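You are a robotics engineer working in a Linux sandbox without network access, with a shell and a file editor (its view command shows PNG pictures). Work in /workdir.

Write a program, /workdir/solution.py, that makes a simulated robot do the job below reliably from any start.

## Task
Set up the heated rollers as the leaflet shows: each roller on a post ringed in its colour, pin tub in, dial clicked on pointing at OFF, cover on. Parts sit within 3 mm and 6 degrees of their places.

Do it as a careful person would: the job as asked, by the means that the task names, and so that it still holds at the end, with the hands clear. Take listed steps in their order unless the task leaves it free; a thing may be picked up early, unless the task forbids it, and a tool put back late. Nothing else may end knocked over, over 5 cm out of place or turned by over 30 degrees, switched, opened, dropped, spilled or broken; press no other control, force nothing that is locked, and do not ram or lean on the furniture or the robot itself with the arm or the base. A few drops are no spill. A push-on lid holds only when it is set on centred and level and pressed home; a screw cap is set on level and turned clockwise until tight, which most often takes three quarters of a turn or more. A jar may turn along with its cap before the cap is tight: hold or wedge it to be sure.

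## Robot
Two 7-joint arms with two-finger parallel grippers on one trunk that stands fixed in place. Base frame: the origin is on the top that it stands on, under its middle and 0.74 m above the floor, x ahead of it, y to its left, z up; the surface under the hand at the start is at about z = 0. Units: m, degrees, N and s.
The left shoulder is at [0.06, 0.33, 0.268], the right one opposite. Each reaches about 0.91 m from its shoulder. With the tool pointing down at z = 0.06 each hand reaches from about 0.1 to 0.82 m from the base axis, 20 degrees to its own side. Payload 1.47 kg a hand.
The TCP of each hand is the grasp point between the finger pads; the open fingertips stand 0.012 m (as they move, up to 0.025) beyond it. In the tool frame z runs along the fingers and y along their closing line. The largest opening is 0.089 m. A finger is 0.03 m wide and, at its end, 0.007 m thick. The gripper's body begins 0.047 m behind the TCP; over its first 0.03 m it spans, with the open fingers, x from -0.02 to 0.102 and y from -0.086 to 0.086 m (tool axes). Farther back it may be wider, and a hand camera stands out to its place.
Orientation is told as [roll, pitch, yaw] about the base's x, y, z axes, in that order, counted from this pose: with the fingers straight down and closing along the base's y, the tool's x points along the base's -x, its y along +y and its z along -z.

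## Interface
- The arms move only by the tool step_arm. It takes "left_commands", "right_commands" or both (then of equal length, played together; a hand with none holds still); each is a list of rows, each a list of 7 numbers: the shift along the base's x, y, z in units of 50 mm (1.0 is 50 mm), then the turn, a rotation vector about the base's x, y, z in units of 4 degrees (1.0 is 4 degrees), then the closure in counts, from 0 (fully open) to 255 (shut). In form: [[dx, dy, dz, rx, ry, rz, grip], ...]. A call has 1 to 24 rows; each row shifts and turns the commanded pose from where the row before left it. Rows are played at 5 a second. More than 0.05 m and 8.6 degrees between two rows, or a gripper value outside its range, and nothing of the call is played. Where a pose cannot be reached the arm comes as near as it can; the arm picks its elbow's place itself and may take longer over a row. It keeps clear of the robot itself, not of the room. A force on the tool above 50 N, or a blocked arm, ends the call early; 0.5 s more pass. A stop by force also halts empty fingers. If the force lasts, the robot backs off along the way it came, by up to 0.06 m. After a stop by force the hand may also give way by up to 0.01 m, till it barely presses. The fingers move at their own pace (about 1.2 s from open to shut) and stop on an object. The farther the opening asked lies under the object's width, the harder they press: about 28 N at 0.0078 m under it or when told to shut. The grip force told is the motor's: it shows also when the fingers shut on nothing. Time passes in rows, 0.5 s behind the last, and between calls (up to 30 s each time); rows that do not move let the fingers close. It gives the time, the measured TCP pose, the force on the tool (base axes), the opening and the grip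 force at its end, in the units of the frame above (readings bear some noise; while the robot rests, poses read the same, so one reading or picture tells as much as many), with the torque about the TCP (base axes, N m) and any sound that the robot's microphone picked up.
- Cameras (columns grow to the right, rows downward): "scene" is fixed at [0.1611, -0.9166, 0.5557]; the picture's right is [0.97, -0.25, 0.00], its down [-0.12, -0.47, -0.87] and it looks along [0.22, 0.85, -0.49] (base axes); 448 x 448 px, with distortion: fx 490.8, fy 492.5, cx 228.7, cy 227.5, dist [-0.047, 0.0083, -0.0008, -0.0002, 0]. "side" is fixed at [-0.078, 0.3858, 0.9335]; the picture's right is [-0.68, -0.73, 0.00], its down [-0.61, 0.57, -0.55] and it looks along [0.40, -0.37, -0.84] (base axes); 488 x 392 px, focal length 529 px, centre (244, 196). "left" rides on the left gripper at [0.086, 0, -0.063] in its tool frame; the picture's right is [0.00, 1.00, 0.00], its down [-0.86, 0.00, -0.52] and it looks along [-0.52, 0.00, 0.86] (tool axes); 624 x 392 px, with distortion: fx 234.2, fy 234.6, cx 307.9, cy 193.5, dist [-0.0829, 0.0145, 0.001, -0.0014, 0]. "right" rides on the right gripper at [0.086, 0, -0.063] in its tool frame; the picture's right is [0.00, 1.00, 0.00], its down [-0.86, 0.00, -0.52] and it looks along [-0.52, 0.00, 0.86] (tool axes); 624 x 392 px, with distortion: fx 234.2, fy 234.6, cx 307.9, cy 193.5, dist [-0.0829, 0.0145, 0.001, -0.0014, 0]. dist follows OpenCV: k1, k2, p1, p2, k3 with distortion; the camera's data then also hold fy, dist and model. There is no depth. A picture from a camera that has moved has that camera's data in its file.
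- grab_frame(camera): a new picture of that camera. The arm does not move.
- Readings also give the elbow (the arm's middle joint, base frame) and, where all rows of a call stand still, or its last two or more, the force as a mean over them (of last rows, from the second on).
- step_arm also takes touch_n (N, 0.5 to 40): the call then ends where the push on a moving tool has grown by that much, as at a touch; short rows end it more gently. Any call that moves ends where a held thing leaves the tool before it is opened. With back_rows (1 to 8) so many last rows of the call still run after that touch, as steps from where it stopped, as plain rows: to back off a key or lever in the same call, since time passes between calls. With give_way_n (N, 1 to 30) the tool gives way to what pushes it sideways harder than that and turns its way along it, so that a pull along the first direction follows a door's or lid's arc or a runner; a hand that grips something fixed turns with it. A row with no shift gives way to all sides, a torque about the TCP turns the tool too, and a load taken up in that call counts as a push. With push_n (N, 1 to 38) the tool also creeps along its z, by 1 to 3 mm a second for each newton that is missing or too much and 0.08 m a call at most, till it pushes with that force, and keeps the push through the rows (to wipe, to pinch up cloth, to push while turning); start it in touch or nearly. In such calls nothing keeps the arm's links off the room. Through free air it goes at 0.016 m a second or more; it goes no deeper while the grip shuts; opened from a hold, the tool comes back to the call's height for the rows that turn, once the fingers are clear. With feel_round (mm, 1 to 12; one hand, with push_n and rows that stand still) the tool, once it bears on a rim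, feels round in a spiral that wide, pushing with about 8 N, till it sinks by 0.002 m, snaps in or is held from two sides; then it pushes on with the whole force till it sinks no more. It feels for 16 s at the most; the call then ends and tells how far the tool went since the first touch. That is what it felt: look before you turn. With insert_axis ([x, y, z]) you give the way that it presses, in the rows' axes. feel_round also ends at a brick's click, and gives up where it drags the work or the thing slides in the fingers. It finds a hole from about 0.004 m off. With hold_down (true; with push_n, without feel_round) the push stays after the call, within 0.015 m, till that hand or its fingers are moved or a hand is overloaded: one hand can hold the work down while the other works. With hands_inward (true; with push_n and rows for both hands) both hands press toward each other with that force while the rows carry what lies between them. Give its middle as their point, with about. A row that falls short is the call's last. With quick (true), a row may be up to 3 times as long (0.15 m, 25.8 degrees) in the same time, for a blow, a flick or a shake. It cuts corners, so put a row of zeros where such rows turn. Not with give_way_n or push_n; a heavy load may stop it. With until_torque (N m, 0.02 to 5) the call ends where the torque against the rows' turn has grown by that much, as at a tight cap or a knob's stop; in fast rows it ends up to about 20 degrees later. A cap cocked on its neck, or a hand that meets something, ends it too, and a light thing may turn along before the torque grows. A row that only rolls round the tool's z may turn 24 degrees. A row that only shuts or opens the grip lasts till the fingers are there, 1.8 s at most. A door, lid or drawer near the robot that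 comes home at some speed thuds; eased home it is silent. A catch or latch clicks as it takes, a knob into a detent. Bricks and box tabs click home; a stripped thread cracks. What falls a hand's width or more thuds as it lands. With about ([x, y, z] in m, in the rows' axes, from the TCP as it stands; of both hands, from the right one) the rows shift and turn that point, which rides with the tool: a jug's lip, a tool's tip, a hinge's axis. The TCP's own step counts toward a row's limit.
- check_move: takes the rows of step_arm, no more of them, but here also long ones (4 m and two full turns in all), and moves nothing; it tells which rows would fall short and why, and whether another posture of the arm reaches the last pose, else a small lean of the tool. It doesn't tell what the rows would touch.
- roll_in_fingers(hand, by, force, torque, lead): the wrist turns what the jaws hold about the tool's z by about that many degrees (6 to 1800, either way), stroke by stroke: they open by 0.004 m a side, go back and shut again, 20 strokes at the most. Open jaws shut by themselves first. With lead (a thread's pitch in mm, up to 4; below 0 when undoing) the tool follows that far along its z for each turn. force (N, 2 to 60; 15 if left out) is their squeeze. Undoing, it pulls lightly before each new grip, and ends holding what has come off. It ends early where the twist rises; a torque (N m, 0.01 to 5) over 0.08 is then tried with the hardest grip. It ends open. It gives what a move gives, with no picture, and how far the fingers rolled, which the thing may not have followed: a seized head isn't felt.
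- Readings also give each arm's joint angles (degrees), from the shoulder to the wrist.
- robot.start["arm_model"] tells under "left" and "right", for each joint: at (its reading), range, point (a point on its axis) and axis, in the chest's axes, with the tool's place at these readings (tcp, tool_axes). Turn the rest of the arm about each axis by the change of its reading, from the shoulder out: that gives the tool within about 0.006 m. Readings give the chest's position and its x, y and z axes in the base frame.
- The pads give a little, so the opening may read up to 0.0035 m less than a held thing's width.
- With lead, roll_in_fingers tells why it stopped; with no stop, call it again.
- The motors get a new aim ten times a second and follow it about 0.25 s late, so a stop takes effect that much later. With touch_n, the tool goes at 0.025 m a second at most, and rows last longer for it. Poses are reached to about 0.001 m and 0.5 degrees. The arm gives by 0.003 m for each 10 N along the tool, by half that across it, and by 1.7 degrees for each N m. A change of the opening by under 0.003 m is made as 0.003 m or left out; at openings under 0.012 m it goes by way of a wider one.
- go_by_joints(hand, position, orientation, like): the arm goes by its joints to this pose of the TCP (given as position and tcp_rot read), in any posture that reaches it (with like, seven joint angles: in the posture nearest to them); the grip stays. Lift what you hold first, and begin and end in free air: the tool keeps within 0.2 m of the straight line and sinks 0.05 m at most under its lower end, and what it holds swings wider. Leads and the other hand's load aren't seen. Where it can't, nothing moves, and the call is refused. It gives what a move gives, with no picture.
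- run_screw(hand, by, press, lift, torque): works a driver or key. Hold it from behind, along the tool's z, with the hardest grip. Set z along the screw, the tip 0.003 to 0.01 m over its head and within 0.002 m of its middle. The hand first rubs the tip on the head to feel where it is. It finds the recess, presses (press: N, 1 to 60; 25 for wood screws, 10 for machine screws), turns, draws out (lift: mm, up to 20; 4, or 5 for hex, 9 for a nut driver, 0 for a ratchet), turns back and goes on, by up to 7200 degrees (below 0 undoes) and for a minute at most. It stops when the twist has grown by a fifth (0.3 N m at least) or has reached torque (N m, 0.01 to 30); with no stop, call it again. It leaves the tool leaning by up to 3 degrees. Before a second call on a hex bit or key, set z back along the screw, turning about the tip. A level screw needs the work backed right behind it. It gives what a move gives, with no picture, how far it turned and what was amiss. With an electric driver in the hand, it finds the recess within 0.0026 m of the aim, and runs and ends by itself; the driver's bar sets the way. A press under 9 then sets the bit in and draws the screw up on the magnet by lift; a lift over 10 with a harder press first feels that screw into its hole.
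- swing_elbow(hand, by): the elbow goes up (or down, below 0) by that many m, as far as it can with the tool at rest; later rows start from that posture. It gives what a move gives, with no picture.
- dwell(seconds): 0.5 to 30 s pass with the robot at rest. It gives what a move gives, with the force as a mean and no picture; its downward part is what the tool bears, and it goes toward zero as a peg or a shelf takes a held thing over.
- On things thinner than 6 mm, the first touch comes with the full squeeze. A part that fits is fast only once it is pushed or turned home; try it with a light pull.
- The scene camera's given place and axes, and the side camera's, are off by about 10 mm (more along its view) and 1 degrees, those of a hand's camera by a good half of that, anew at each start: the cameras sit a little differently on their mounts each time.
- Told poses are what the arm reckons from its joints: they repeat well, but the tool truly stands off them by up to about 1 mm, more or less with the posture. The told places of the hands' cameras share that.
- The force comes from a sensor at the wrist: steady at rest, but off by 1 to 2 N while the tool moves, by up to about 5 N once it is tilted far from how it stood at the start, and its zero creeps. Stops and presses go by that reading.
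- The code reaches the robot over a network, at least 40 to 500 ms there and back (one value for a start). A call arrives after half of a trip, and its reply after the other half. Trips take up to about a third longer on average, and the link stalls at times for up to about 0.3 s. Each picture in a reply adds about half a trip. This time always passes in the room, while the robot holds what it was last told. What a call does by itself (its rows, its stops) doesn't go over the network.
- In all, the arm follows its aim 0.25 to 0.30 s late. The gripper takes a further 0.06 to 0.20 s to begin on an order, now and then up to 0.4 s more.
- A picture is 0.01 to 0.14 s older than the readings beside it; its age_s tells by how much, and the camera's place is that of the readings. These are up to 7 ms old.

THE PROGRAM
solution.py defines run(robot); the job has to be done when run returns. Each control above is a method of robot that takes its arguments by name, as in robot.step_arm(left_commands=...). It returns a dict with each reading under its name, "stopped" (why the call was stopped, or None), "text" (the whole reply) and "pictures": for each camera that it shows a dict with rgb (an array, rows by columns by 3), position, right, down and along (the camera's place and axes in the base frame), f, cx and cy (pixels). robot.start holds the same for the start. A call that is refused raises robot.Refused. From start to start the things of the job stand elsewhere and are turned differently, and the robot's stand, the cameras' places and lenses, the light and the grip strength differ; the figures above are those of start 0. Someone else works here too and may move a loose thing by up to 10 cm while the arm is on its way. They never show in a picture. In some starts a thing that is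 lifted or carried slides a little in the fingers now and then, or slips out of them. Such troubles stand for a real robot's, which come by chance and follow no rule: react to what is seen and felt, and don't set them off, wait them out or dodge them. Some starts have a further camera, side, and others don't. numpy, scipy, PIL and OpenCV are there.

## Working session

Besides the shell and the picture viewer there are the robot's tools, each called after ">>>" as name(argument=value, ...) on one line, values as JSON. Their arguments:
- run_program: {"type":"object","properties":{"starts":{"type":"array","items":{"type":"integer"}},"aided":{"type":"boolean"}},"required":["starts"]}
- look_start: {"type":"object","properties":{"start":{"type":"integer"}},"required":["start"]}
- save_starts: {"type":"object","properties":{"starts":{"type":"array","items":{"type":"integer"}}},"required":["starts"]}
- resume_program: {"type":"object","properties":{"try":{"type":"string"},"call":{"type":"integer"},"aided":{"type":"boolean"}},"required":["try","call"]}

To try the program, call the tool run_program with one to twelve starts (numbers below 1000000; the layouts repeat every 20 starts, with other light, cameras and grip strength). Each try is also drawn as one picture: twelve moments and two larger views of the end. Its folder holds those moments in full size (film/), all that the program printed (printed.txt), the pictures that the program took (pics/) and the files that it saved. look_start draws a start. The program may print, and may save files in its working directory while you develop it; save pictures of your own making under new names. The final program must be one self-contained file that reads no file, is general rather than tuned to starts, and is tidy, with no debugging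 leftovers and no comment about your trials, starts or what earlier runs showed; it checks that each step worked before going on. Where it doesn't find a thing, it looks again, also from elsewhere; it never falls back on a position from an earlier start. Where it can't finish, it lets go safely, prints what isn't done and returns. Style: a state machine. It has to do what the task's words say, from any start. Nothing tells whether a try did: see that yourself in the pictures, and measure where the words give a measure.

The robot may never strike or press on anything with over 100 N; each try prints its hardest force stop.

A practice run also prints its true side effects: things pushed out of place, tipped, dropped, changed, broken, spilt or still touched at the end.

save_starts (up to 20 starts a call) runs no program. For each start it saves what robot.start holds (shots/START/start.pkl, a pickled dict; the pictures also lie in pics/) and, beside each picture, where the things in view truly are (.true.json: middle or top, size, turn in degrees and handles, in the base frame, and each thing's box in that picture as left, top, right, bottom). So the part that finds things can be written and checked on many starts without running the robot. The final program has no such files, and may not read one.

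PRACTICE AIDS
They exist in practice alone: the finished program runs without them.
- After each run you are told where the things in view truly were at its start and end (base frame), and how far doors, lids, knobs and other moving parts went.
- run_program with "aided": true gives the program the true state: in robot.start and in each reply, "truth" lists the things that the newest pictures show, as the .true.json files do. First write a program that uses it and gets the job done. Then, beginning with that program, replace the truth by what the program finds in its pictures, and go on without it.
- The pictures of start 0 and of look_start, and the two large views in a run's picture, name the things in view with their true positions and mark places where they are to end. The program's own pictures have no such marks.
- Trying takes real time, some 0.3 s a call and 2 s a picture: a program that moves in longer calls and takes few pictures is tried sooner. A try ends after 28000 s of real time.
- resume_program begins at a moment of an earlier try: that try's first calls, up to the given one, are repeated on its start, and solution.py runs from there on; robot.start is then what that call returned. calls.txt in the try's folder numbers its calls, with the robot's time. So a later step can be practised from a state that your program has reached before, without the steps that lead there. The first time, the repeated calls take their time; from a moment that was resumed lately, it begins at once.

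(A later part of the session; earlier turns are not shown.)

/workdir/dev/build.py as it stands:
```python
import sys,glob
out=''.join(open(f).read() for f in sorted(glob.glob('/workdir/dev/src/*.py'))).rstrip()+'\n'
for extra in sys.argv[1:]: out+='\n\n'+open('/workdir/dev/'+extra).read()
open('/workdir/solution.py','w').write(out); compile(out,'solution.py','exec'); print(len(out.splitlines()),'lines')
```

>>> run_program(starts=[17], aided=true)

```text
start 17: the program ran to its end; ended at 159 s after 89 calls; force stops 0; side effects: pin tub is still touched; picture: runs/014_start17/film.png
truly, at the start (base frame, m): roller heater middle [0.285, 0.018, 0.051], turned -96.0 degrees; pink hair roller middle [0.422, 0.45, 0.042], turned -90.0 degrees; pink hair roller middle [0.315, 0.316, 0.042], turned 2.0 degrees; pink hair roller middle [0.258, 0.45, 0.042], turned -90.0 degrees; purple hair roller middle [0.422, 0.384, 0.042], turned -90.0 degrees; purple hair roller middle [0.402, 0.229, 0.042], turned 85.0 degrees; purple hair roller middle [0.258, 0.384, 0.042], turned -90.0 degrees; purple hair roller middle [0.227, 0.298, 0.042], turned 35.0 degrees; teal hair roller middle [0.444, 0.322, 0.042], turned -61.0 degrees; teal hair roller middle [0.366, 0.438, 0.042], turned 129.0 degrees; teal hair roller middle [0.34, 0.252, 0.042], turned -90.0 degrees; teal hair roller middle [0.311, 0.388, 0.042], turned -60.0 degrees; pin tub middle [0.245, -0.231, 0.033], turned -90.0 degrees; roller cover middle [0.399, -0.301, 0.065], turned -90.0 degrees; heat dial middle [0.248, -0.382, 0.017], turned 154.0 degrees; roller set leaflet middle [0.589, 0.068, 0.133], turned -87.0 degrees
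truly, at the end (base frame, m): roller heater middle [0.285, 0.018, 0.051], turned -96.0 degrees; pink hair roller middle [0.422, 0.45, 0.042], turned -90.0 degrees; pink hair roller middle [0.315, 0.316, 0.042], turned 2.0 degrees; pink hair roller middle [0.258, 0.45, 0.042], turned -90.0 degrees; purple hair roller middle [0.422, 0.384, 0.042], turned -90.0 degrees; purple hair roller middle [0.402, 0.229, 0.042], turned 85.0 degrees; purple hair roller middle [0.258, 0.384, 0.042], turned -90.0 degrees; purple hair roller middle [0.227, 0.298, 0.042], turned 35.0 degrees; teal hair roller middle [0.444, 0.322, 0.042], turned -61.0 degrees; teal hair roller middle [0.366, 0.438, 0.042], turned 129.0 degrees; teal hair roller middle [0.34, 0.252, 0.042], turned -90.0 degrees; teal hair roller middle [0.311, 0.388, 0.042], turned -60.0 degrees; pin tub middle [0.33, 0.55, 0.335], turned -77.0 degrees; roller cover middle [0.399, -0.301, 0.065], turned -90.0 degrees; heat dial middle [0.248, -0.382, 0.017], turned 154.0 degrees; pink t-shirt middle [0.388, 0.631, 0.048], its own corners (two of the hem, then the upper outer ends) [[0.379, 0.725, 0.008], [0.407, 0.621, 0.006], [0.259, 0.712, 0.016], [0.447, 0.7, 0.005]], the middle of its top edge [0.355, 0.521, 0.008], 12% lying open
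left [70. 24.  2. 89. -1. 67. 56.]
[89. -1. 67.] -> [112, 0, 80] tilt 0 0 max 0 True [ -1. 112.  -0.  80.]
[112.  -0.  80.] -> [112, 40, 50] tilt 0 46 max 46 True [ -3. 112.  39.  50.]
[112.  39.  50.] -> [112, 60, 20] tilt 46 71 max 71 True [ -3. 112.  58.  20.]
[112.  58.  20.] -> [112, 80, 5] tilt 70 79 max 79 True [ -2. 112.  80.   4.]
[112.  80.   4.] -> [112, 90, -5] tilt 79 80 max 80 True [ -2. 112.  91.  -5.]
[112.  91.  -5.] -> [112, 100, -20] tilt 80 77 max 80 True [ -2. 112.  99. -21.]
[112.  99. -21.] -> [112, 110, -30] tilt 77 71 max 77 True [ -2. 113. 108. -30.]
[113. 108. -30.] -> [112, 60, 20] tilt 71 71 max 80 False [ -2. 113. 108. -30.]
[113. 108. -30.] -> [112, 90, -5] tilt 71 80 max 80 True [  0. 112.  92.  -5.]
[112.  92.  -5.] -> [112, 80, 5] tilt 80 79 max 80 True [  0. 112.  81.   5.]
[112.  81.   5.] -> [112, 0, 80] tilt 79 0 max 79 True [  0. 112.  -0.  80.]
[112.  -0.  80.] -> [140, 0, 50] tilt 0 2 max 2 True [  0. 140.   0.  50.]
[140.   0.  50.] -> [140, 0, 10] tilt 2 42 max 42 True [  1. 140.   1.  10.]
[140.   1.  10.] -> [140, 0, -10] tilt 42 62 max 62 True [  1. 140.   1. -10.]
[140.   1. -10.] -> [140, 0, 20] tilt 62 32 max 62 True [  1. 140.   1.  20.]
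[140.   1.  20.] -> [140, 60, 20] tilt 32 45 max 45 True [ -2. 140.  59.  20.]
[140.  59.  20.] -> [140, 120, -20] tilt 44 45 max 52 False [ -2. 140.  59.  20.]
[140.  59.  20.] -> [140, 160, -50] tilt 44 16 max 52 False [ -2. 140.  59.  20.]
[140.  59.  20.] -> [140, 0, 50] tilt 44 2 max 44 True [  4. 140.   1.  50.]
[140.   1.  50.] -> [112, 60, 40] tilt 2 63 max 63 True [ -1. 112.  60.  40.]
[112.  60.  40.] -> [112, -60, 40] tilt 63 63 max 63 True [  1. 112. -59.  40.]
left: ['pink roller', 'pink roller', 'pink roller', 'purple roller', 'purple roller', 'purple roller', 'purple roller', 'teal roller', 'teal roller', 'teal roller', 'teal roller', 'pin tub', 'dial', 'cover']
```

View /workdir/view/a.png

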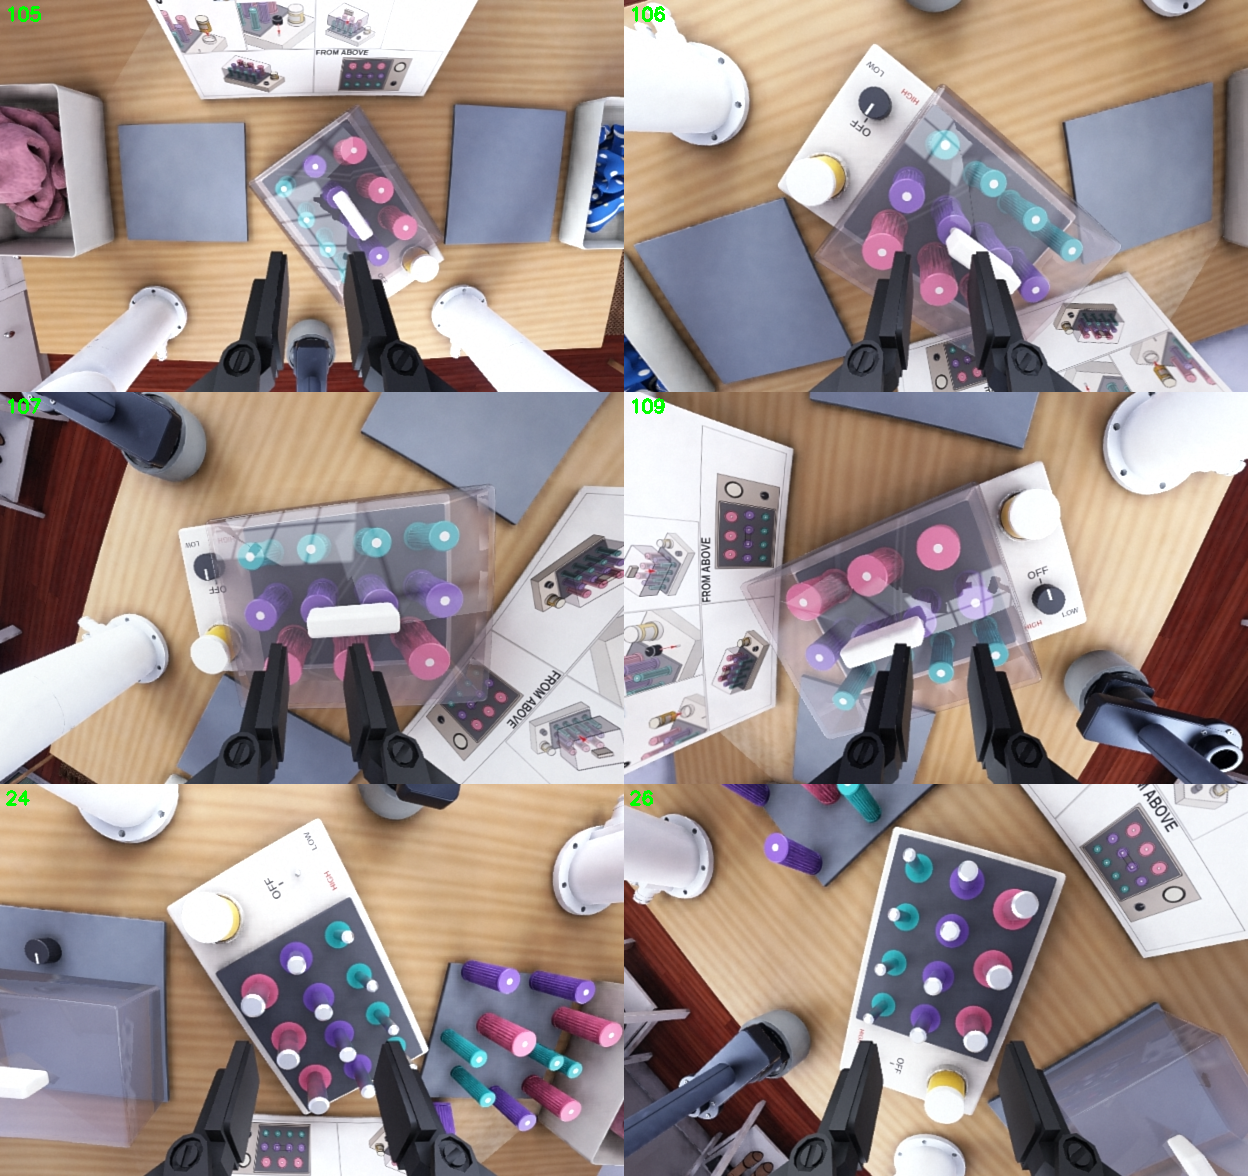

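```bash
cd /workdir/dev; wc -l src/*.py debug.py build.py off.py; cat src/00_head.py src/10_geometry.py src/20_gripper.py
```

```text
     8 src/00_head.py
   156 src/10_geometry.py
    59 src/20_gripper.py
   318 src/30_view.py
   130 src/40_heater.py
    72 src/45_room.py
   322 src/50_parts.py
   272 src/60_arm.py
    99 src/70_world.py
   163 src/75_plan.py
   389 src/80_job.py
    52 debug.py
     4 build.py
   116 off.py
  2160 total
from functools import lru_cache
from itertools import chain, islice

import cv2
import numpy as np
from scipy.ndimage import binary_dilation
from scipy.spatial.transform import Rotation

# ---------------------------------------------------------------- geometry

X_AXIS, Y_AXIS, UP = np.eye(3)


def unit(v):
    v = np.asarray(v, float)
    return v / np.maximum(np.linalg.norm(v, axis=-1, keepdims=True), 1e-12)


def turn(rotvec):
    return Rotation.from_rotvec(rotvec).as_matrix()


def turn_between(a, b):
    """The shortest rotation that takes the unit vector a to b."""
    axis = np.cross(a, b)
    angle = np.arctan2(np.linalg.norm(axis), a @ b)
    if np.linalg.norm(axis) < 1e-9:
        axis = np.cross(a, np.eye(3)[np.argmin(np.abs(a))])
    return turn(unit(axis) * angle)


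def degrees_between(a, b):
    return float(np.degrees(np.arccos(np.clip(unit(a) @ unit(b), -1, 1))))


def circle(count):
    angle = (np.arange(count) + 0.5) * 2 * np.pi / count
    return np.c_[np.cos(angle), np.sin(angle), np.zeros(count)]


def grid(*axes):
    return np.stack(np.meshgrid(*axes, indexing="ij"), -1).reshape(-1, len(axes))


class Pose:
    """A place p and axes R (as columns)."""

    def __init__(self, p=(0, 0, 0), R=np.eye(3)):
        self.p = np.array(p, float)
        self.R = np.array(R, float)

    @staticmethod
    def flat(x, y, yaw, z=0.0):
        return Pose((x, y, z), turn(UP * yaw))

    def __matmul__(self, other):
        return Pose(self.at(other.p), self.R @ other.R)

    def at(self, points):
        return np.asarray(points) @ self.R.T + self.p

    def local(self, points):
        return (np.asarray(points) - self.p) @ self.R

    def inverse(self):
        return Pose(-self.p @ self.R, self.R.T)

    def shifted(self, by):
        return Pose(self.p + by, self.R)

    def nudged(self, step):
        """Shifted by step[:3] and turned about its own place by step[3:]."""
        return Pose(self.p + step[:3], turn(step[3:6]) @ self.R)

    def step_to(self, other):
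        return np.r_[other.p - self.p, Rotation.from_matrix(other.R @ self.R.T).as_rotvec()]

    @property
    def axis(self):
        return self.R[:, 2]

    @property
    def tilt(self):
        return degrees_between(self.axis, UP)


def outside_distance(excess):
    """Signed distance of a box-like solid from the excess over each of its half sizes."""
    return np.linalg.norm(np.maximum(excess, 0), axis=-1) + np.minimum(excess.max(-1), 0)


class Box:
    def __init__(self, frame, low, high):
        self.half = (np.array(high) - low) / 2
        self.pose = frame @ Pose((np.array(high) + low) / 2)
        self.radius = np.linalg.norm(self.half)

    def distance(self, points):
        return outside_distance(np.abs(self.pose.local(points)) - self.half)

    def corners(self):
        return self.pose.at(grid(*[(-h, h) for h in self.half]))

    def skin(self, spacing):
        counts = np.ceil(2 * self.half / spacing).astype(int) + 1
        points = grid(*[np.linspace(-h, h, n) for h, n in zip(self.half, counts)])
        return self.pose.at(points[(np.abs(points) > self.half - 1e-9).any(1)])


class Cylinder:
    """Stands along its frame's z axis, from low to high."""

    def __init__(self, frame, radius, low, high):
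        self.half = np.array([radius, (high - low) / 2])
        self.pose = frame @ Pose(UP * (high + low) / 2)
        self.radius = np.linalg.norm(self.half)

    def distance(self, points):
        q = self.pose.local(points)
        return outside_distance(np.stack([np.hypot(q[..., 0], q[..., 1]), np.abs(q[..., 2])], -1) - self.half)

    def corners(self):
        rim = circle(20) * self.half[0]
        return self.pose.at(np.r_[rim - UP * self.half[1], rim + UP * self.half[1]])

    def skin(self, spacing):
        rim = circle(int(2 * np.pi * self.half[0] / spacing) + 4) * self.half[0]
        levels = np.linspace(-self.half[1], self.half[1], int(2 * self.half[1] / spacing) + 2)
        return self.pose.at(np.concatenate([rim + UP * z for z in levels] + [np.outer(levels[[0, -1]], UP)]))


def rod(start, end, radius):
    length = np.linalg.norm(end - start)
    return Cylinder(Pose(start, turn_between(UP, (end - start) / length)), radius, 0, length)


def distances(solids, points, far=0.05):
    """Each point's distance from the nearest solid; anything over far reads as far."""
    flat = points.reshape(-1, 3)
    nearest = np.full(len(flat), far)
    if len(flat):
        low, high = flat.min(0), flat.max(0)
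        squares = (flat ** 2).sum(1)
        for solid in solids:
            centre, reach = solid.pose.p, solid.radius + far
            if np.linalg.norm(centre - np.clip(centre, low, high)) < reach:
                near = np.flatnonzero(squares - 2 * flat @ centre < reach ** 2 - centre @ centre)
                nearest[near] = np.minimum(nearest[near], solid.distance(flat[near]))
    return nearest.reshape(points.shape[:-1])


def solve_robust(misfit, start, prior, scale, rounds=4):
    """Gauss-Newton that ignores misfits far over scale; prior(x) gives misfits in standard deviations."""
    x = np.array(start, float)
    for _ in range(rounds):
        r, s = misfit(x), prior(x)
        steps = np.eye(len(x)) * 1e-5
        J = np.stack([misfit(x + d) - r for d in steps], 1) / 1e-5
        S = np.stack([prior(x + d) - s for d in steps], 1) / 1e-5
        w = 1 / (1 + (r / scale) ** 2) ** 2
        x -= np.linalg.solve(J.T @ (J * w[:, None]) + S.T @ S, J.T @ (w * r) + S.T @ s)
    return x


# ---------------------------------------------------------------- the gripper's shape

FULL_OPENING = 0.089
TOOL_DOWN = np.diag([-1.0, 1.0, -1.0])
KNUCKLE_LENGTH = 0.055


def knuckle_angle(opening):
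    return np.arcsin((opening / 2 - 0.009) / KNUCKLE_LENGTH)


def tip_reach(opening):
    """How far the fingertips stand beyond the TCP."""
    return KNUCKLE_LENGTH * np.cos(knuckle_angle(opening)) - 0.030


def link_bar(start, end, half_width, half_thickness):
    start, end = np.r_[0, start], np.r_[0, end]
    frame = Pose(start, turn_between(UP, unit(end - start)))
    low = np.array([-half_width, -half_thickness, -0.003])
    return Box(frame, low, -low + UP * np.linalg.norm(end - start))


def finger_solids(opening):
    """Both fingers with their links, in the tool frame."""
    y, tip = opening / 2, tip_reach(opening)
    swing = knuckle_angle(opening) + np.radians(40)
    hub = np.array([0.035, -0.091])
    bulge = hub + 0.047 * np.array([np.sin(swing), np.cos(swing)])
    inner, outer = np.array([y + 0.011, tip - 0.046]), np.array([y + 0.026, tip - 0.061])
    one = [Box(Pose(), (-0.016, y, tip - 0.040), (0.016, y + 0.007, tip)),
           Box(Pose(), (-0.008, y + 0.007, tip - 0.045), (0.008, y + 0.0135, tip - 0.009)),
           link_bar(inner, (0.020, -0.076), 0.015, 0.008),
           link_bar(inner, outer, 0.007, 0.008),
           link_bar(outer, bulge, 0.006, 0.006),
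           link_bar(bulge, hub, 0.006, 0.006)]
    other_side = Pose(R=turn(UP * np.pi))
    return one + [Box(other_side @ box.pose, -box.half, box.half) for box in one]


PALM_SOLIDS = [Box(Pose(), (-0.016, -0.038, -0.062), (0.016, 0.038, -0.047)),
               Box(Pose(), (-0.022, -0.052, -0.085), (0.022, 0.052, -0.062)),
               Box(Pose(), (-0.032, -0.052, -0.110), (0.032, 0.052, -0.085))]
WRIST_SOLIDS = [Cylinder(Pose(), 0.043, -0.180, -0.110),
                Box(Pose(), (-0.062, -0.016, -0.135), (-0.030, 0.016, -0.085)),
                Box(Pose(), (0.070, -0.014, -0.082), (0.104, 0.014, -0.047)),
                rod(np.array([0.086, 0, -0.068]), np.array([0.030, 0, -0.135]), 0.007)]


@lru_cache(maxsize=None)
def gripper_skin(opening_mm):
    """Points on the hand, in the tool frame."""
    fingers = finger_solids(opening_mm / 1000)
    tips = [box.skin(0.0055) for box in fingers[0:2] + fingers[6:8]]
    rest = [solid.skin(0.016) for solid in fingers[2:6] + fingers[8:] + PALM_SOLIDS + WRIST_SOLIDS]
    points = np.concatenate(tips + rest)
    return points[distances(PALM_SOLIDS + WRIST_SOLIDS, points) > -0.002]
```

```bash
cd /workdir/dev; cat src/30_view.py src/40_heater.py
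```

```text
# ---------------------------------------------------------------- pictures

HUES = {"pink": (336, 19, 0.24), "purple": (266, 24, 0.28), "teal": (181, 24, 0.26),
        "yellow": (45, 10, 0.60), "wood": (29, 13, 0.25), "blue": (220, 15, 0.55)}


def ramp(value, low, high):
    return np.clip((value - low) / (high - low), 0, 1)


def neutral_gain(pictures):
    """Channel gains that turn the pale parts of these pictures grey."""
    pixels = np.concatenate([picture["rgb"][::3, ::3].reshape(-1, 3) for picture in pictures]) / 255
    top = pixels.max(1)
    pale = pixels[(top > 0.5) & (top < 0.98) & (top - pixels.min(1) < 0.25 * top)]
    if len(pale) < 100:
        return np.ones(3)
    return 1 / np.median(pale / pale.mean(1, keepdims=True), axis=0)


class Camera:
    """What is learnt about one hand camera: its colour cast and how it truly sits on its mount."""

    def __init__(self, gain):
        self.gain = gain
        self.correction = np.zeros(6)
        self.calibrated = False


class View:
    """One picture of a hand camera. tool is the TCP's pose; links are the robot's solids that may show in it."""

    def __init__(self, picture, camera, tool, opening, links=()):
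        self.camera, self.tool, self.opening, self.links = camera, tool, opening, links
        self.rgb = picture["rgb"]
        axes = np.c_[picture["right"], picture["down"], picture["along"]]
        self.told = Pose(picture["position"], Rotation.from_matrix(axes).as_matrix())
        self.focal = np.array([picture["f"], picture.get("fy", picture["f"])], float)
        self.centre = np.array([picture["cx"], picture["cy"]], float)
        self.dist = np.array(picture.get("dist", np.zeros(5)), float)
        self.size = np.array(self.rgb.shape[1::-1])
        self.cache = {}

    def eye(self, correction=None):
        correction = self.camera.correction if correction is None else correction
        return self.told @ Pose(correction[:3], turn(correction[3:]))

    def project(self, points, eye=None):
        q = (eye or self.eye()).local(points)
        depth = np.maximum(q[..., 2], 1e-3)
        x, y = q[..., 0] / depth, q[..., 1] / depth
        k1, k2, p1, p2, k3 = self.dist
        r = np.minimum(x * x + y * y, 4.0)
        bend = 1 + r * (k1 + r * (k2 + r * k3))
        return np.stack([x * bend + 2 * p1 * x * y + p2 * (r + 2 * x * x),
                         y * bend + p1 * (r + 2 * y * y) + 2 * p2 * x * y], -1) * self.focal + self.centre

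    def on_level(self, pixels, z):
        """Where the pixels' lines of sight meet the height z."""
        matrix = np.array([[self.focal[0], 0, self.centre[0]], [0, self.focal[1], self.centre[1]], [0, 0, 1]])
        plain = cv2.undistortPoints(np.array(pixels, float).reshape(-1, 1, 2), matrix, self.dist).reshape(-1, 2)
        eye = self.eye()
        rays = np.c_[plain, np.ones(len(plain))] @ eye.R.T
        return eye.p + rays * ((z - eye.p[2]) / np.minimum(rays[:, 2], -1e-3))[:, None]

    def channel(self, name):
        if name not in self.cache:
            self.cache[name] = self.compute(name).astype(np.float32)
        return self.cache[name]

    def compute(self, name):
        if name == "colour":
            return self.rgb / 255 * self.camera.gain
        if name == "hsv":
            return cv2.cvtColor(cv2.GaussianBlur(self.channel("colour"), (0, 0), 0.7), cv2.COLOR_RGB2HSV)
        hue, saturation, value = self.channel("hsv").transpose(2, 0, 1)
        if name == "white":
            return value * (1 - saturation)
        if name == "dark":
            return -0.5 * np.log(value + 0.06)
        if name == "grey":
            return ramp(saturation, 0.36, 0.26) * ramp(value, 0.1, 0.16)
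        if name == "roller":
            return np.max([self.channel(colour) for colour in ("pink", "purple", "teal")], 0)
        if name == "pale":
            return self.channel("grey") * ramp(value, 0.55, 0.7)
        if name == "black":
            dark = cv2.morphologyEx(self.channel("dark"), cv2.MORPH_CLOSE, np.ones((5, 5)))
            return ramp(cv2.morphologyEx(dark, cv2.MORPH_TOPHAT, np.ones((51, 51))), 0.1, 0.25)
        if name == "spark":
            return cv2.morphologyEx(self.channel("white"), cv2.MORPH_TOPHAT, np.ones((7, 7)))
        middle, spread, least = HUES[name]
        off = np.abs((hue - middle + 180) % 360 - 180)
        return (ramp(off, spread + 4, spread - 4) * ramp(saturation, least - 0.06, least + 0.06)
                * ramp(value, 0.05, 0.10))

    def free(self):
        """1 where the picture is neither hidden by the robot nor at its border."""
        key = ("free", self.camera.calibrated)
        if key not in self.cache:
            rows, columns = self.size[::-1] // 8
            ground = self.on_level(grid(np.arange(rows), np.arange(columns))[:, ::-1] * 8 + 3.5, 0)
            hidden = np.zeros(len(ground), bool)
            for link in self.links:
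                hidden |= crosses(link, ground, self.eye().p, 0)
            mask = cv2.resize(np.uint8(~hidden).reshape(rows, columns), tuple(self.size), 0, 0, 0, cv2.INTER_NEAREST)
            for solid in finger_solids(self.opening) + PALM_SOLIDS:
                pixels = np.clip(self.project(self.tool.at(solid.corners())), -2000, 2000)
                cv2.fillConvexPoly(mask, cv2.convexHull(np.round(pixels).astype(np.int32)), 0)
            width = 5 if self.camera.calibrated else 41
            mask = cv2.erode(mask, np.ones((width, width), np.uint8))
            mask[:3], mask[-3:], mask[:, :3], mask[:, -3:] = 0, 0, 0, 0
            self.cache[key] = mask.astype(np.float32)
        return self.cache[key]

    def read(self, name, points):
        return sample(self.channel(name), self.project(points))

    def sees(self, points, solids=(), margin=0.0005):
        """Which points lie in the picture with none of the solids before them."""
        seen = sample(self.free(), self.project(points)) > 0.99
        eye = self.eye().p
        for solid in solids:
            index = np.flatnonzero(seen)
            if len(index):
                seen[index] = ~crosses(solid, points[index], eye, margin)
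        return seen


def crosses(solid, points, eye, margin):
    """Whether the lines from the points to the eye pass through the solid."""
    start, end = solid.pose.local(points), solid.pose.local(eye)
    along = end - start
    along[np.abs(along) < 1e-9] = 1e-9
    round_solid = isinstance(solid, Cylinder)
    half = (solid.half[[0, 0, 1]] if round_solid else solid.half) + margin
    first, second = (-half - start) / along, (half - start) / along
    enter, leave = np.minimum(first, second).max(1), np.maximum(first, second).min(1)
    if round_solid:
        a, b = (along[:, :2] ** 2).sum(1), (along[:, :2] * start[:, :2]).sum(1)
        root = np.sqrt(np.maximum(b * b - a * ((start[:, :2] ** 2).sum(1) - half[0] ** 2), 0))
        enter, leave = np.maximum(enter, (-b - root) / a), np.minimum(leave, (-b + root) / a)
    return np.maximum(enter, 0.002 / np.linalg.norm(along, axis=1)) < np.minimum(leave, 1)


def sample(image, pixels):
    flat = np.clip(pixels.reshape(-1, 2), -9, 9999).astype(np.float32)
    count = len(flat)
    flat = np.concatenate([flat, np.zeros((1024 - count % 1024, 2), np.float32)]).reshape(-1, 1024, 2)
    values = cv2.remap(image, flat, None, cv2.INTER_LINEAR, borderMode=cv2.BORDER_REPLICATE)
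    return values.reshape((-1,) + image.shape[2:])[:count].reshape(pixels.shape[:-1] + image.shape[2:])


class Outline:
    """Points on a thing's edge in its own frame, with the edge's direction, the way out of it,
    and the channel that is higher inside than outside."""

    def __init__(self, points, tangents, outward, channel):
        self.points, self.channel = points, channel
        self.tangents = np.broadcast_to(tangents, points.shape)
        self.outward = np.broadcast_to(outward, points.shape)


def disc_outline(centre, radius, channel, count=24):
    ring = circle(count)
    return Outline(centre + ring * radius, np.cross(UP, ring), ring, channel)


def line_outline(start, end, outward, channel, count):
    share = np.linspace(0.06, 0.94, count)[:, None]
    return Outline(start + share * (end - start), unit(end - start), np.array(outward, float), channel)


def cylinder_outlines(eye, radius, low, high, channel, ends=(True, True), bevel=0.001):
    """The silhouette of a cylinder on the z axis as seen from eye."""
    ring = circle(28)
    facing, distance = ring @ eye > radius, np.hypot(eye[0], eye[1])
    outlines = []
    for z, sign, wanted in ((low, -1, ends[0]), (high, 1, ends[1])):
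        rim = ring[facing != (sign * (eye[2] - z) > 0)]
        if wanted and len(rim):
            from_side = np.abs(rim @ eye - radius)[:, None] > abs(eye[2] - z)
            points = rim * radius + UP * z - bevel * np.where(from_side, rim, sign * UP)
            outlines.append(Outline(points, np.cross(UP, rim), rim + sign * UP, channel))
    if distance > radius * 1.05:
        for sign in (-1, 1):
            side = turn(UP * sign * np.arccos(radius / distance)) @ unit([eye[0], eye[1], 0])
            count = int(np.clip((high - low) / 0.005, 3, 12))
            outlines.append(line_outline(side * radius + UP * low, side * radius + UP * high, side, channel, count))
    return outlines


def box_outlines(eye, low, high, channel, spacing=0.004):
    """The silhouette of an upright box as seen from eye."""
    bounds = np.array([low, high], float)
    outlines = []
    for i, j, k in ((0, 1, 2), (1, 2, 0), (2, 0, 1)):
        for side_i, side_j in grid((0, 1), (0, 1)):
            outward, start = np.zeros(3), bounds[0].copy()
            outward[[i, j]] = 2 * side_i - 1, 2 * side_j - 1
            start[[i, j]] = bounds[side_i, i], bounds[side_j, j]
            facing = (eye - start) * outward > 0
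            if facing[i] != facing[j]:
                end = start.copy()
                end[k] = bounds[1, k]
                outlines.append(line_outline(start, end, outward, channel, int((end[k] - start[k]) / spacing) + 1))
    return outlines


def rectangle_outlines(frame, half, channel):
    """The edges of a rectangle that lies in the frame's x-y plane."""
    outlines = []
    for i, sign in grid((0, 1), (-1, 1)):
        outward, along = frame.R[:, i] * sign, frame.R[:, 1 - i] * half[1 - i]
        middle = frame.p + outward * half[i]
        outlines.append(line_outline(middle - along, middle + along, outward, channel, 24))
    return outlines


class Silhouette:
    """The points of a thing's outlines that a view should show, with their pixels and the way out across them."""

    def __init__(self, view, pose, outlines, solids=()):
        self.view = view
        points, tangents, outward = (np.concatenate([getattr(o, name) for o in outlines])
                                     for name in ("points", "tangents", "outward"))
        seen = view.sees(pose.at(points), solids)
        self.points, self.channels = points[seen], np.concatenate([[o.channel] * len(o.points) for o in outlines])[seen]
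        self.least = np.where(np.isin(self.channels, list(HUES)), 0.35, 0.07)
        self.pixels, ahead, beyond = view.project(pose.at([points, points + 1e-4 * tangents, points + 1e-4 * outward]))[:, seen]
        self.normals = unit((ahead - self.pixels)[:, ::-1] * (1, -1))
        self.normals *= np.where(((beyond - self.pixels) * self.normals).sum(1) < 0, -1, 1)[:, None]

    def read(self, pixels):
        """Each point's channel at its row of pixels."""
        values = np.zeros(pixels.shape[:2])
        for name in np.unique(self.channels):
            values[self.channels == name] = sample(self.view.channel(name), pixels[self.channels == name])
        return values

    def contrast(self, points):
        """How sharp the outline is in the picture, for each of several places of its points."""
        pixels, out = self.view.project(points).transpose(1, 0, 2), 1.5 * self.normals[:, None]
        drop = self.read(pixels - out) - self.read(pixels + out)
        return np.clip(drop / (2.5 * self.least[:, None]), -0.5, 1).sum(0)


def search(pose, outlines, views, steps, solids=(), pivot=None):
    """The pose at which the views show the sharpest outline, of those that these steps of the pivot give."""
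    frame = pose @ (pivot or Pose(R=pose.R.T))
    turns, scores = turn(steps[:, 3:]), -0.01 * np.linalg.norm(steps, axis=1)
    for view in views:
        silhouette = Silhouette(view, pose, outlines(pose.local(view.eye().p)), solids)
        points = frame.local(pose.at(silhouette.points))
        scores += silhouette.contrast(frame.at(points @ turns.transpose(0, 2, 1) + steps[:, None, :3]))
    best = scores.argmax()
    return frame @ Pose(steps[best, :3], turns[best]) @ frame.inverse() @ pose


def span(half, step):
    return np.arange(-half, half + step / 2, step)


class Edges:
    """Where a view shows the edges that a thing at this pose should have, searched within reach pixels."""

    def __init__(self, view, pose, outlines, reach, solids=()):
        silhouette = Silhouette(view, pose, outlines, solids)
        points, pixels, normals = silhouette.points, silhouette.pixels, silhouette.normals
        self.view, self.expected = view, len(points)

        offsets = span(reach + 1.5, 0.5)
        profiles = silhouette.read(pixels[:, None] + offsets[:, None] * normals[:, None])
        offsets = offsets[3:-3]
        drop = profiles[:, :-6] + profiles[:, 1:-5] - profiles[:, 5:-1] - profiles[:, 6:]
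        best = np.argmax(drop * (1 - 0.4 * (offsets / reach) ** 2), 1)
        strong = drop[np.arange(len(best)), best] / 2 > silhouette.least

        # The colour's change across the edge, summed up, places it to a fraction of a pixel.
        found = offsets[best]
        for _ in range(2):
            across = found[:, None] + span(2.25, 0.5)
            colours = sample(view.channel("colour"), pixels[:, None] + across[..., None] * normals[:, None])
            outside = colours[:, -2:].mean(1, keepdims=True)
            change = colours[:, :2].mean(1, keepdims=True) - outside
            share = ((colours - outside) * change).sum(2) / ((change ** 2).sum(2) + 1e-6)
            found = found + np.clip(0.5 * share.sum(1) - 2.5, -1, 1)
        good = strong & (sample(view.free(), pixels + (found[:, None] + 1) * normals) > 0.99)
        self.points, self.normals = points[good], normals[good]
        self.targets = ((pixels * normals).sum(1) + found)[good]

    def misfit(self, pose, eye=None):
        return (self.view.project(pose.at(self.points), eye) * self.normals).sum(1) - self.targets


class Fit:
    """A pose drawn onto the edges of several views. support is the share of its outline that they show."""

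    def __init__(self, pose, outlines, views, spread, solids=(), reaches=(6, 4, 2.5, 2), pivot=None):
        """spread is how far the pose may be off, along and about the axes of the pivot, a frame on the thing;
        without one, along and about those of the base."""
        pivot = pivot or Pose(R=pose.R.T)
        start = pose @ pivot

        def prior(step):
            return (start.step_to(pose.nudged(step) @ pivot).reshape(2, 3) @ start.R).ravel() / spread

        for reach in reaches:
            edges = [Edges(view, pose, outlines(pose.local(view.eye().p)), reach, solids) for view in views]
            step = solve_robust(lambda x: np.concatenate([e.misfit(pose.nudged(x)) for e in edges]),
                                np.zeros(6), prior, 0.6 * reach, 3)
            pose = pose.nudged(step)
        self.pose = pose
        self.hits = np.array([(np.abs(e.misfit(pose)) < 1.2).sum() for e in edges])
        self.expected = np.array([e.expected for e in edges])
        self.support = self.hits.sum() / max(self.expected.sum(), 12)


# ---------------------------------------------------------------- the heater

TABLE_LOW, TABLE_HIGH = np.array([-0.02, -0.9]), np.array([0.72, 0.9])
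BOARD_TOP = 0.008

# The heater's frame lies on the table under its middle: x toward the controls, y toward the pink row.
BODY_HALF, BODY_TOP = np.array([0.1675, 0.1025]), 0.042
PLATE_MIDDLE, PLATE_HALF, PLATE_TOP = np.array([-0.0425, 0, 0]), np.array([0.115, 0.090]), 0.050
POST_TOP, POST_CHAMFER = 0.102, 0.0025
POST_RADIUS = {"pink": 0.012, "purple": 0.009, "teal": 0.006}
RING_RADIUS = {"pink": 0.022, "purple": 0.019, "teal": 0.0155}
POSTS = ([("pink", PLATE_MIDDLE + (0.070 * k, 0.056, 0)) for k in (-1, 0, 1)]
         + [("purple", PLATE_MIDDLE + (0.056 * k, -0.002, 0)) for k in (-1.5, -0.5, 0.5, 1.5)]
         + [("teal", PLATE_MIDDLE + (0.056 * k, -0.058, 0)) for k in (-1.5, -0.5, 0.5, 1.5)])
WELL, WELL_RADIUS, WELL_TOP = np.array([0.123, 0.052, 0]), 0.028, 0.054
SPINDLE, SPINDLE_TOP = np.array([0.123, -0.050, 0]), 0.052
OFF_DIRECTION = Y_AXIS


def heater_solids(pose):
    solids = [Box(pose, np.r_[-BODY_HALF, 0], np.r_[BODY_HALF, BODY_TOP]),
              Box(pose @ Pose(PLATE_MIDDLE), np.r_[-PLATE_HALF, BODY_TOP], np.r_[PLATE_HALF, PLATE_TOP]),
              Cylinder(pose @ Pose(WELL), WELL_RADIUS, BODY_TOP, WELL_TOP),
              Cylinder(pose @ Pose(SPINDLE), 0.003, BODY_TOP, SPINDLE_TOP)]
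    return solids + post_solids(pose)


def post_solids(pose, top=POST_TOP):
    return [Cylinder(pose @ Pose(place), POST_RADIUS[colour], PLATE_TOP, top) for colour, place in POSTS]


def heater_outlines(eye):
    outlines = []
    for colour, place in POSTS:
        outlines.append(disc_outline(place + UP * PLATE_TOP, RING_RADIUS[colour], colour))
        tip = disc_outline(place + UP * (POST_TOP - POST_CHAMFER), POST_RADIUS[colour], "white", 16)
        far = tip.outward @ (eye - place) < 0
        outlines.append(Outline(tip.points[far], tip.tangents[far], tip.outward[far], "white"))
    for i, sign in grid((0, 1), (-1, 1)):
        outward, half = np.eye(3)[i] * sign, np.eye(3)[1 - i] * PLATE_HALF[1 - i]
        middle = PLATE_MIDDLE + outward * PLATE_HALF[i]
        middle = middle + UP * (BODY_TOP if (eye - middle) @ outward > 0 else PLATE_TOP - 0.001)
        outlines.append(line_outline(middle - half, middle + half, outward, "dark", 24))
    return outlines


class Chart:
    """A grid over the table on which views are laid out at some height."""

    def __init__(self, cell, low=TABLE_LOW, high=TABLE_HIGH):
        self.cell, self.low = cell, np.array(low, float)
        axes = [np.arange(a, b, cell) for a, b in zip(low, high)]
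        self.shape = tuple(len(axis) for axis in axes)
        self.xy = grid(*axes)

    def lay(self, views, z, channel, best=False):
        """A channel's mean over the views that show each cell at height z, or its highest value."""
        points = np.c_[self.xy, np.full(len(self.xy), z)]
        seen = np.array([view.sees(points) for view in views])
        values = np.array([view.read(channel, points) for view in views]) * seen
        chart = values.max(0) if best else values.sum(0) / np.maximum(seen.sum(0), 1)
        return chart.reshape(self.shape).astype(np.float32)

    def well_seen(self, views, z):
        points = np.c_[self.xy, np.full(len(self.xy), z)]
        seen = np.uint8(np.sum([view.sees(points) for view in views], 0) >= 2).reshape(self.shape)
        width = int(0.1 / self.cell)
        return cv2.erode(seen, np.ones((width, width), np.uint8), borderValue=0)

    def outside(self, solids, z):
        points = np.c_[self.xy, np.full(len(self.xy), z)]
        return (distances(solids, points) > 0.004).reshape(self.shape).astype(np.float32)

    def read(self, chart, points):
        return sample(chart, ((points[..., :2] - self.low) / self.cell)[..., ::-1])

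    def matches(self, terms, yaws, allowed=1):
        """Yields scores and flat poses for a pattern, the best first.
        terms are (chart, points in the thing's frame, weight)."""
        scores = np.zeros((len(yaws),) + self.shape, np.float32)
        for score, yaw in zip(scores, yaws):
            for chart, points, weight in terms:
                cells = np.round(points @ turn(UP * yaw).T / self.cell).astype(int)[:, :2]
                half = np.abs(cells).max()
                kernel = np.zeros((2 * half + 1, 2 * half + 1), np.float32)
                np.add.at(kernel, tuple((cells + half).T), weight / len(cells))
                score += cv2.filter2D(chart, -1, kernel, borderType=cv2.BORDER_CONSTANT)
        best, best_yaw = (scores.max(0) * allowed).ravel(), scores.argmax(0).ravel()
        while True:
            i = best.argmax()
            yield float(best[i]), Pose.flat(*self.xy[i], yaws[best_yaw[i]])
            best[np.linalg.norm(self.xy - self.xy[i], axis=1) < 0.025] = 0

    def match(self, terms, yaws):
        return next(self.matches(terms, yaws))


def spot_heater(views):
    """The heater's rough pose from the pattern of its rings, or None."""
    chart = Chart(0.004)
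    terms = []
    for colour, radius in RING_RADIUS.items():
        seen = chart.lay(views, PLATE_TOP, colour)
        rings = [place + circle(8) * radius * 0.7 for other, place in POSTS if other == colour]
        terms.append((cv2.GaussianBlur(seen, (0, 0), 0.8), np.concatenate(rings), 1 / 3))
    score, pose = chart.match(terms, np.radians(np.arange(0, 360, 3)))
    return pose if score > 0.3 else None


def fit_heater(pose, views, spread, solids=(), reaches=(6, 4, 2.5, 2)):
    return Fit(pose, heater_outlines, views, spread, post_solids(pose, POST_TOP - 0.006) + list(solids), reaches)


def calibrate(camera, views, pose):
    """Find how the camera sits on its mount from its views of the heater. Gives the heater's fit."""
    spread = np.r_[0.03, 0.03, 0.0003, 0.001, 0.001, 0.2, [0.006] * 3, [0.012] * 3] / 6
    state = np.r_[np.zeros(6), camera.correction]
    posts = post_solids(pose, POST_TOP - 0.006)
    for reach in (14, 10, 7, 4, 2.5, 2):
        now = pose.nudged(state[:6])
        camera.correction = state[6:]
        edges = [Edges(view, now, heater_outlines(now.local(view.eye().p)), reach, posts) for view in views]
        state = solve_robust(
            lambda x: np.concatenate([e.misfit(pose.nudged(x[:6]), e.view.eye(x[6:])) for e in edges]),
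            state, lambda x: x / spread, 0.6 * reach)
        posts = post_solids(pose.nudged(state[:6]), POST_TOP - 0.006)
    camera.correction, camera.calibrated = state[6:], True
    return fit_heater(pose.nudged(state[:6]), views, [1e-4] * 6, reaches=(2,))
```

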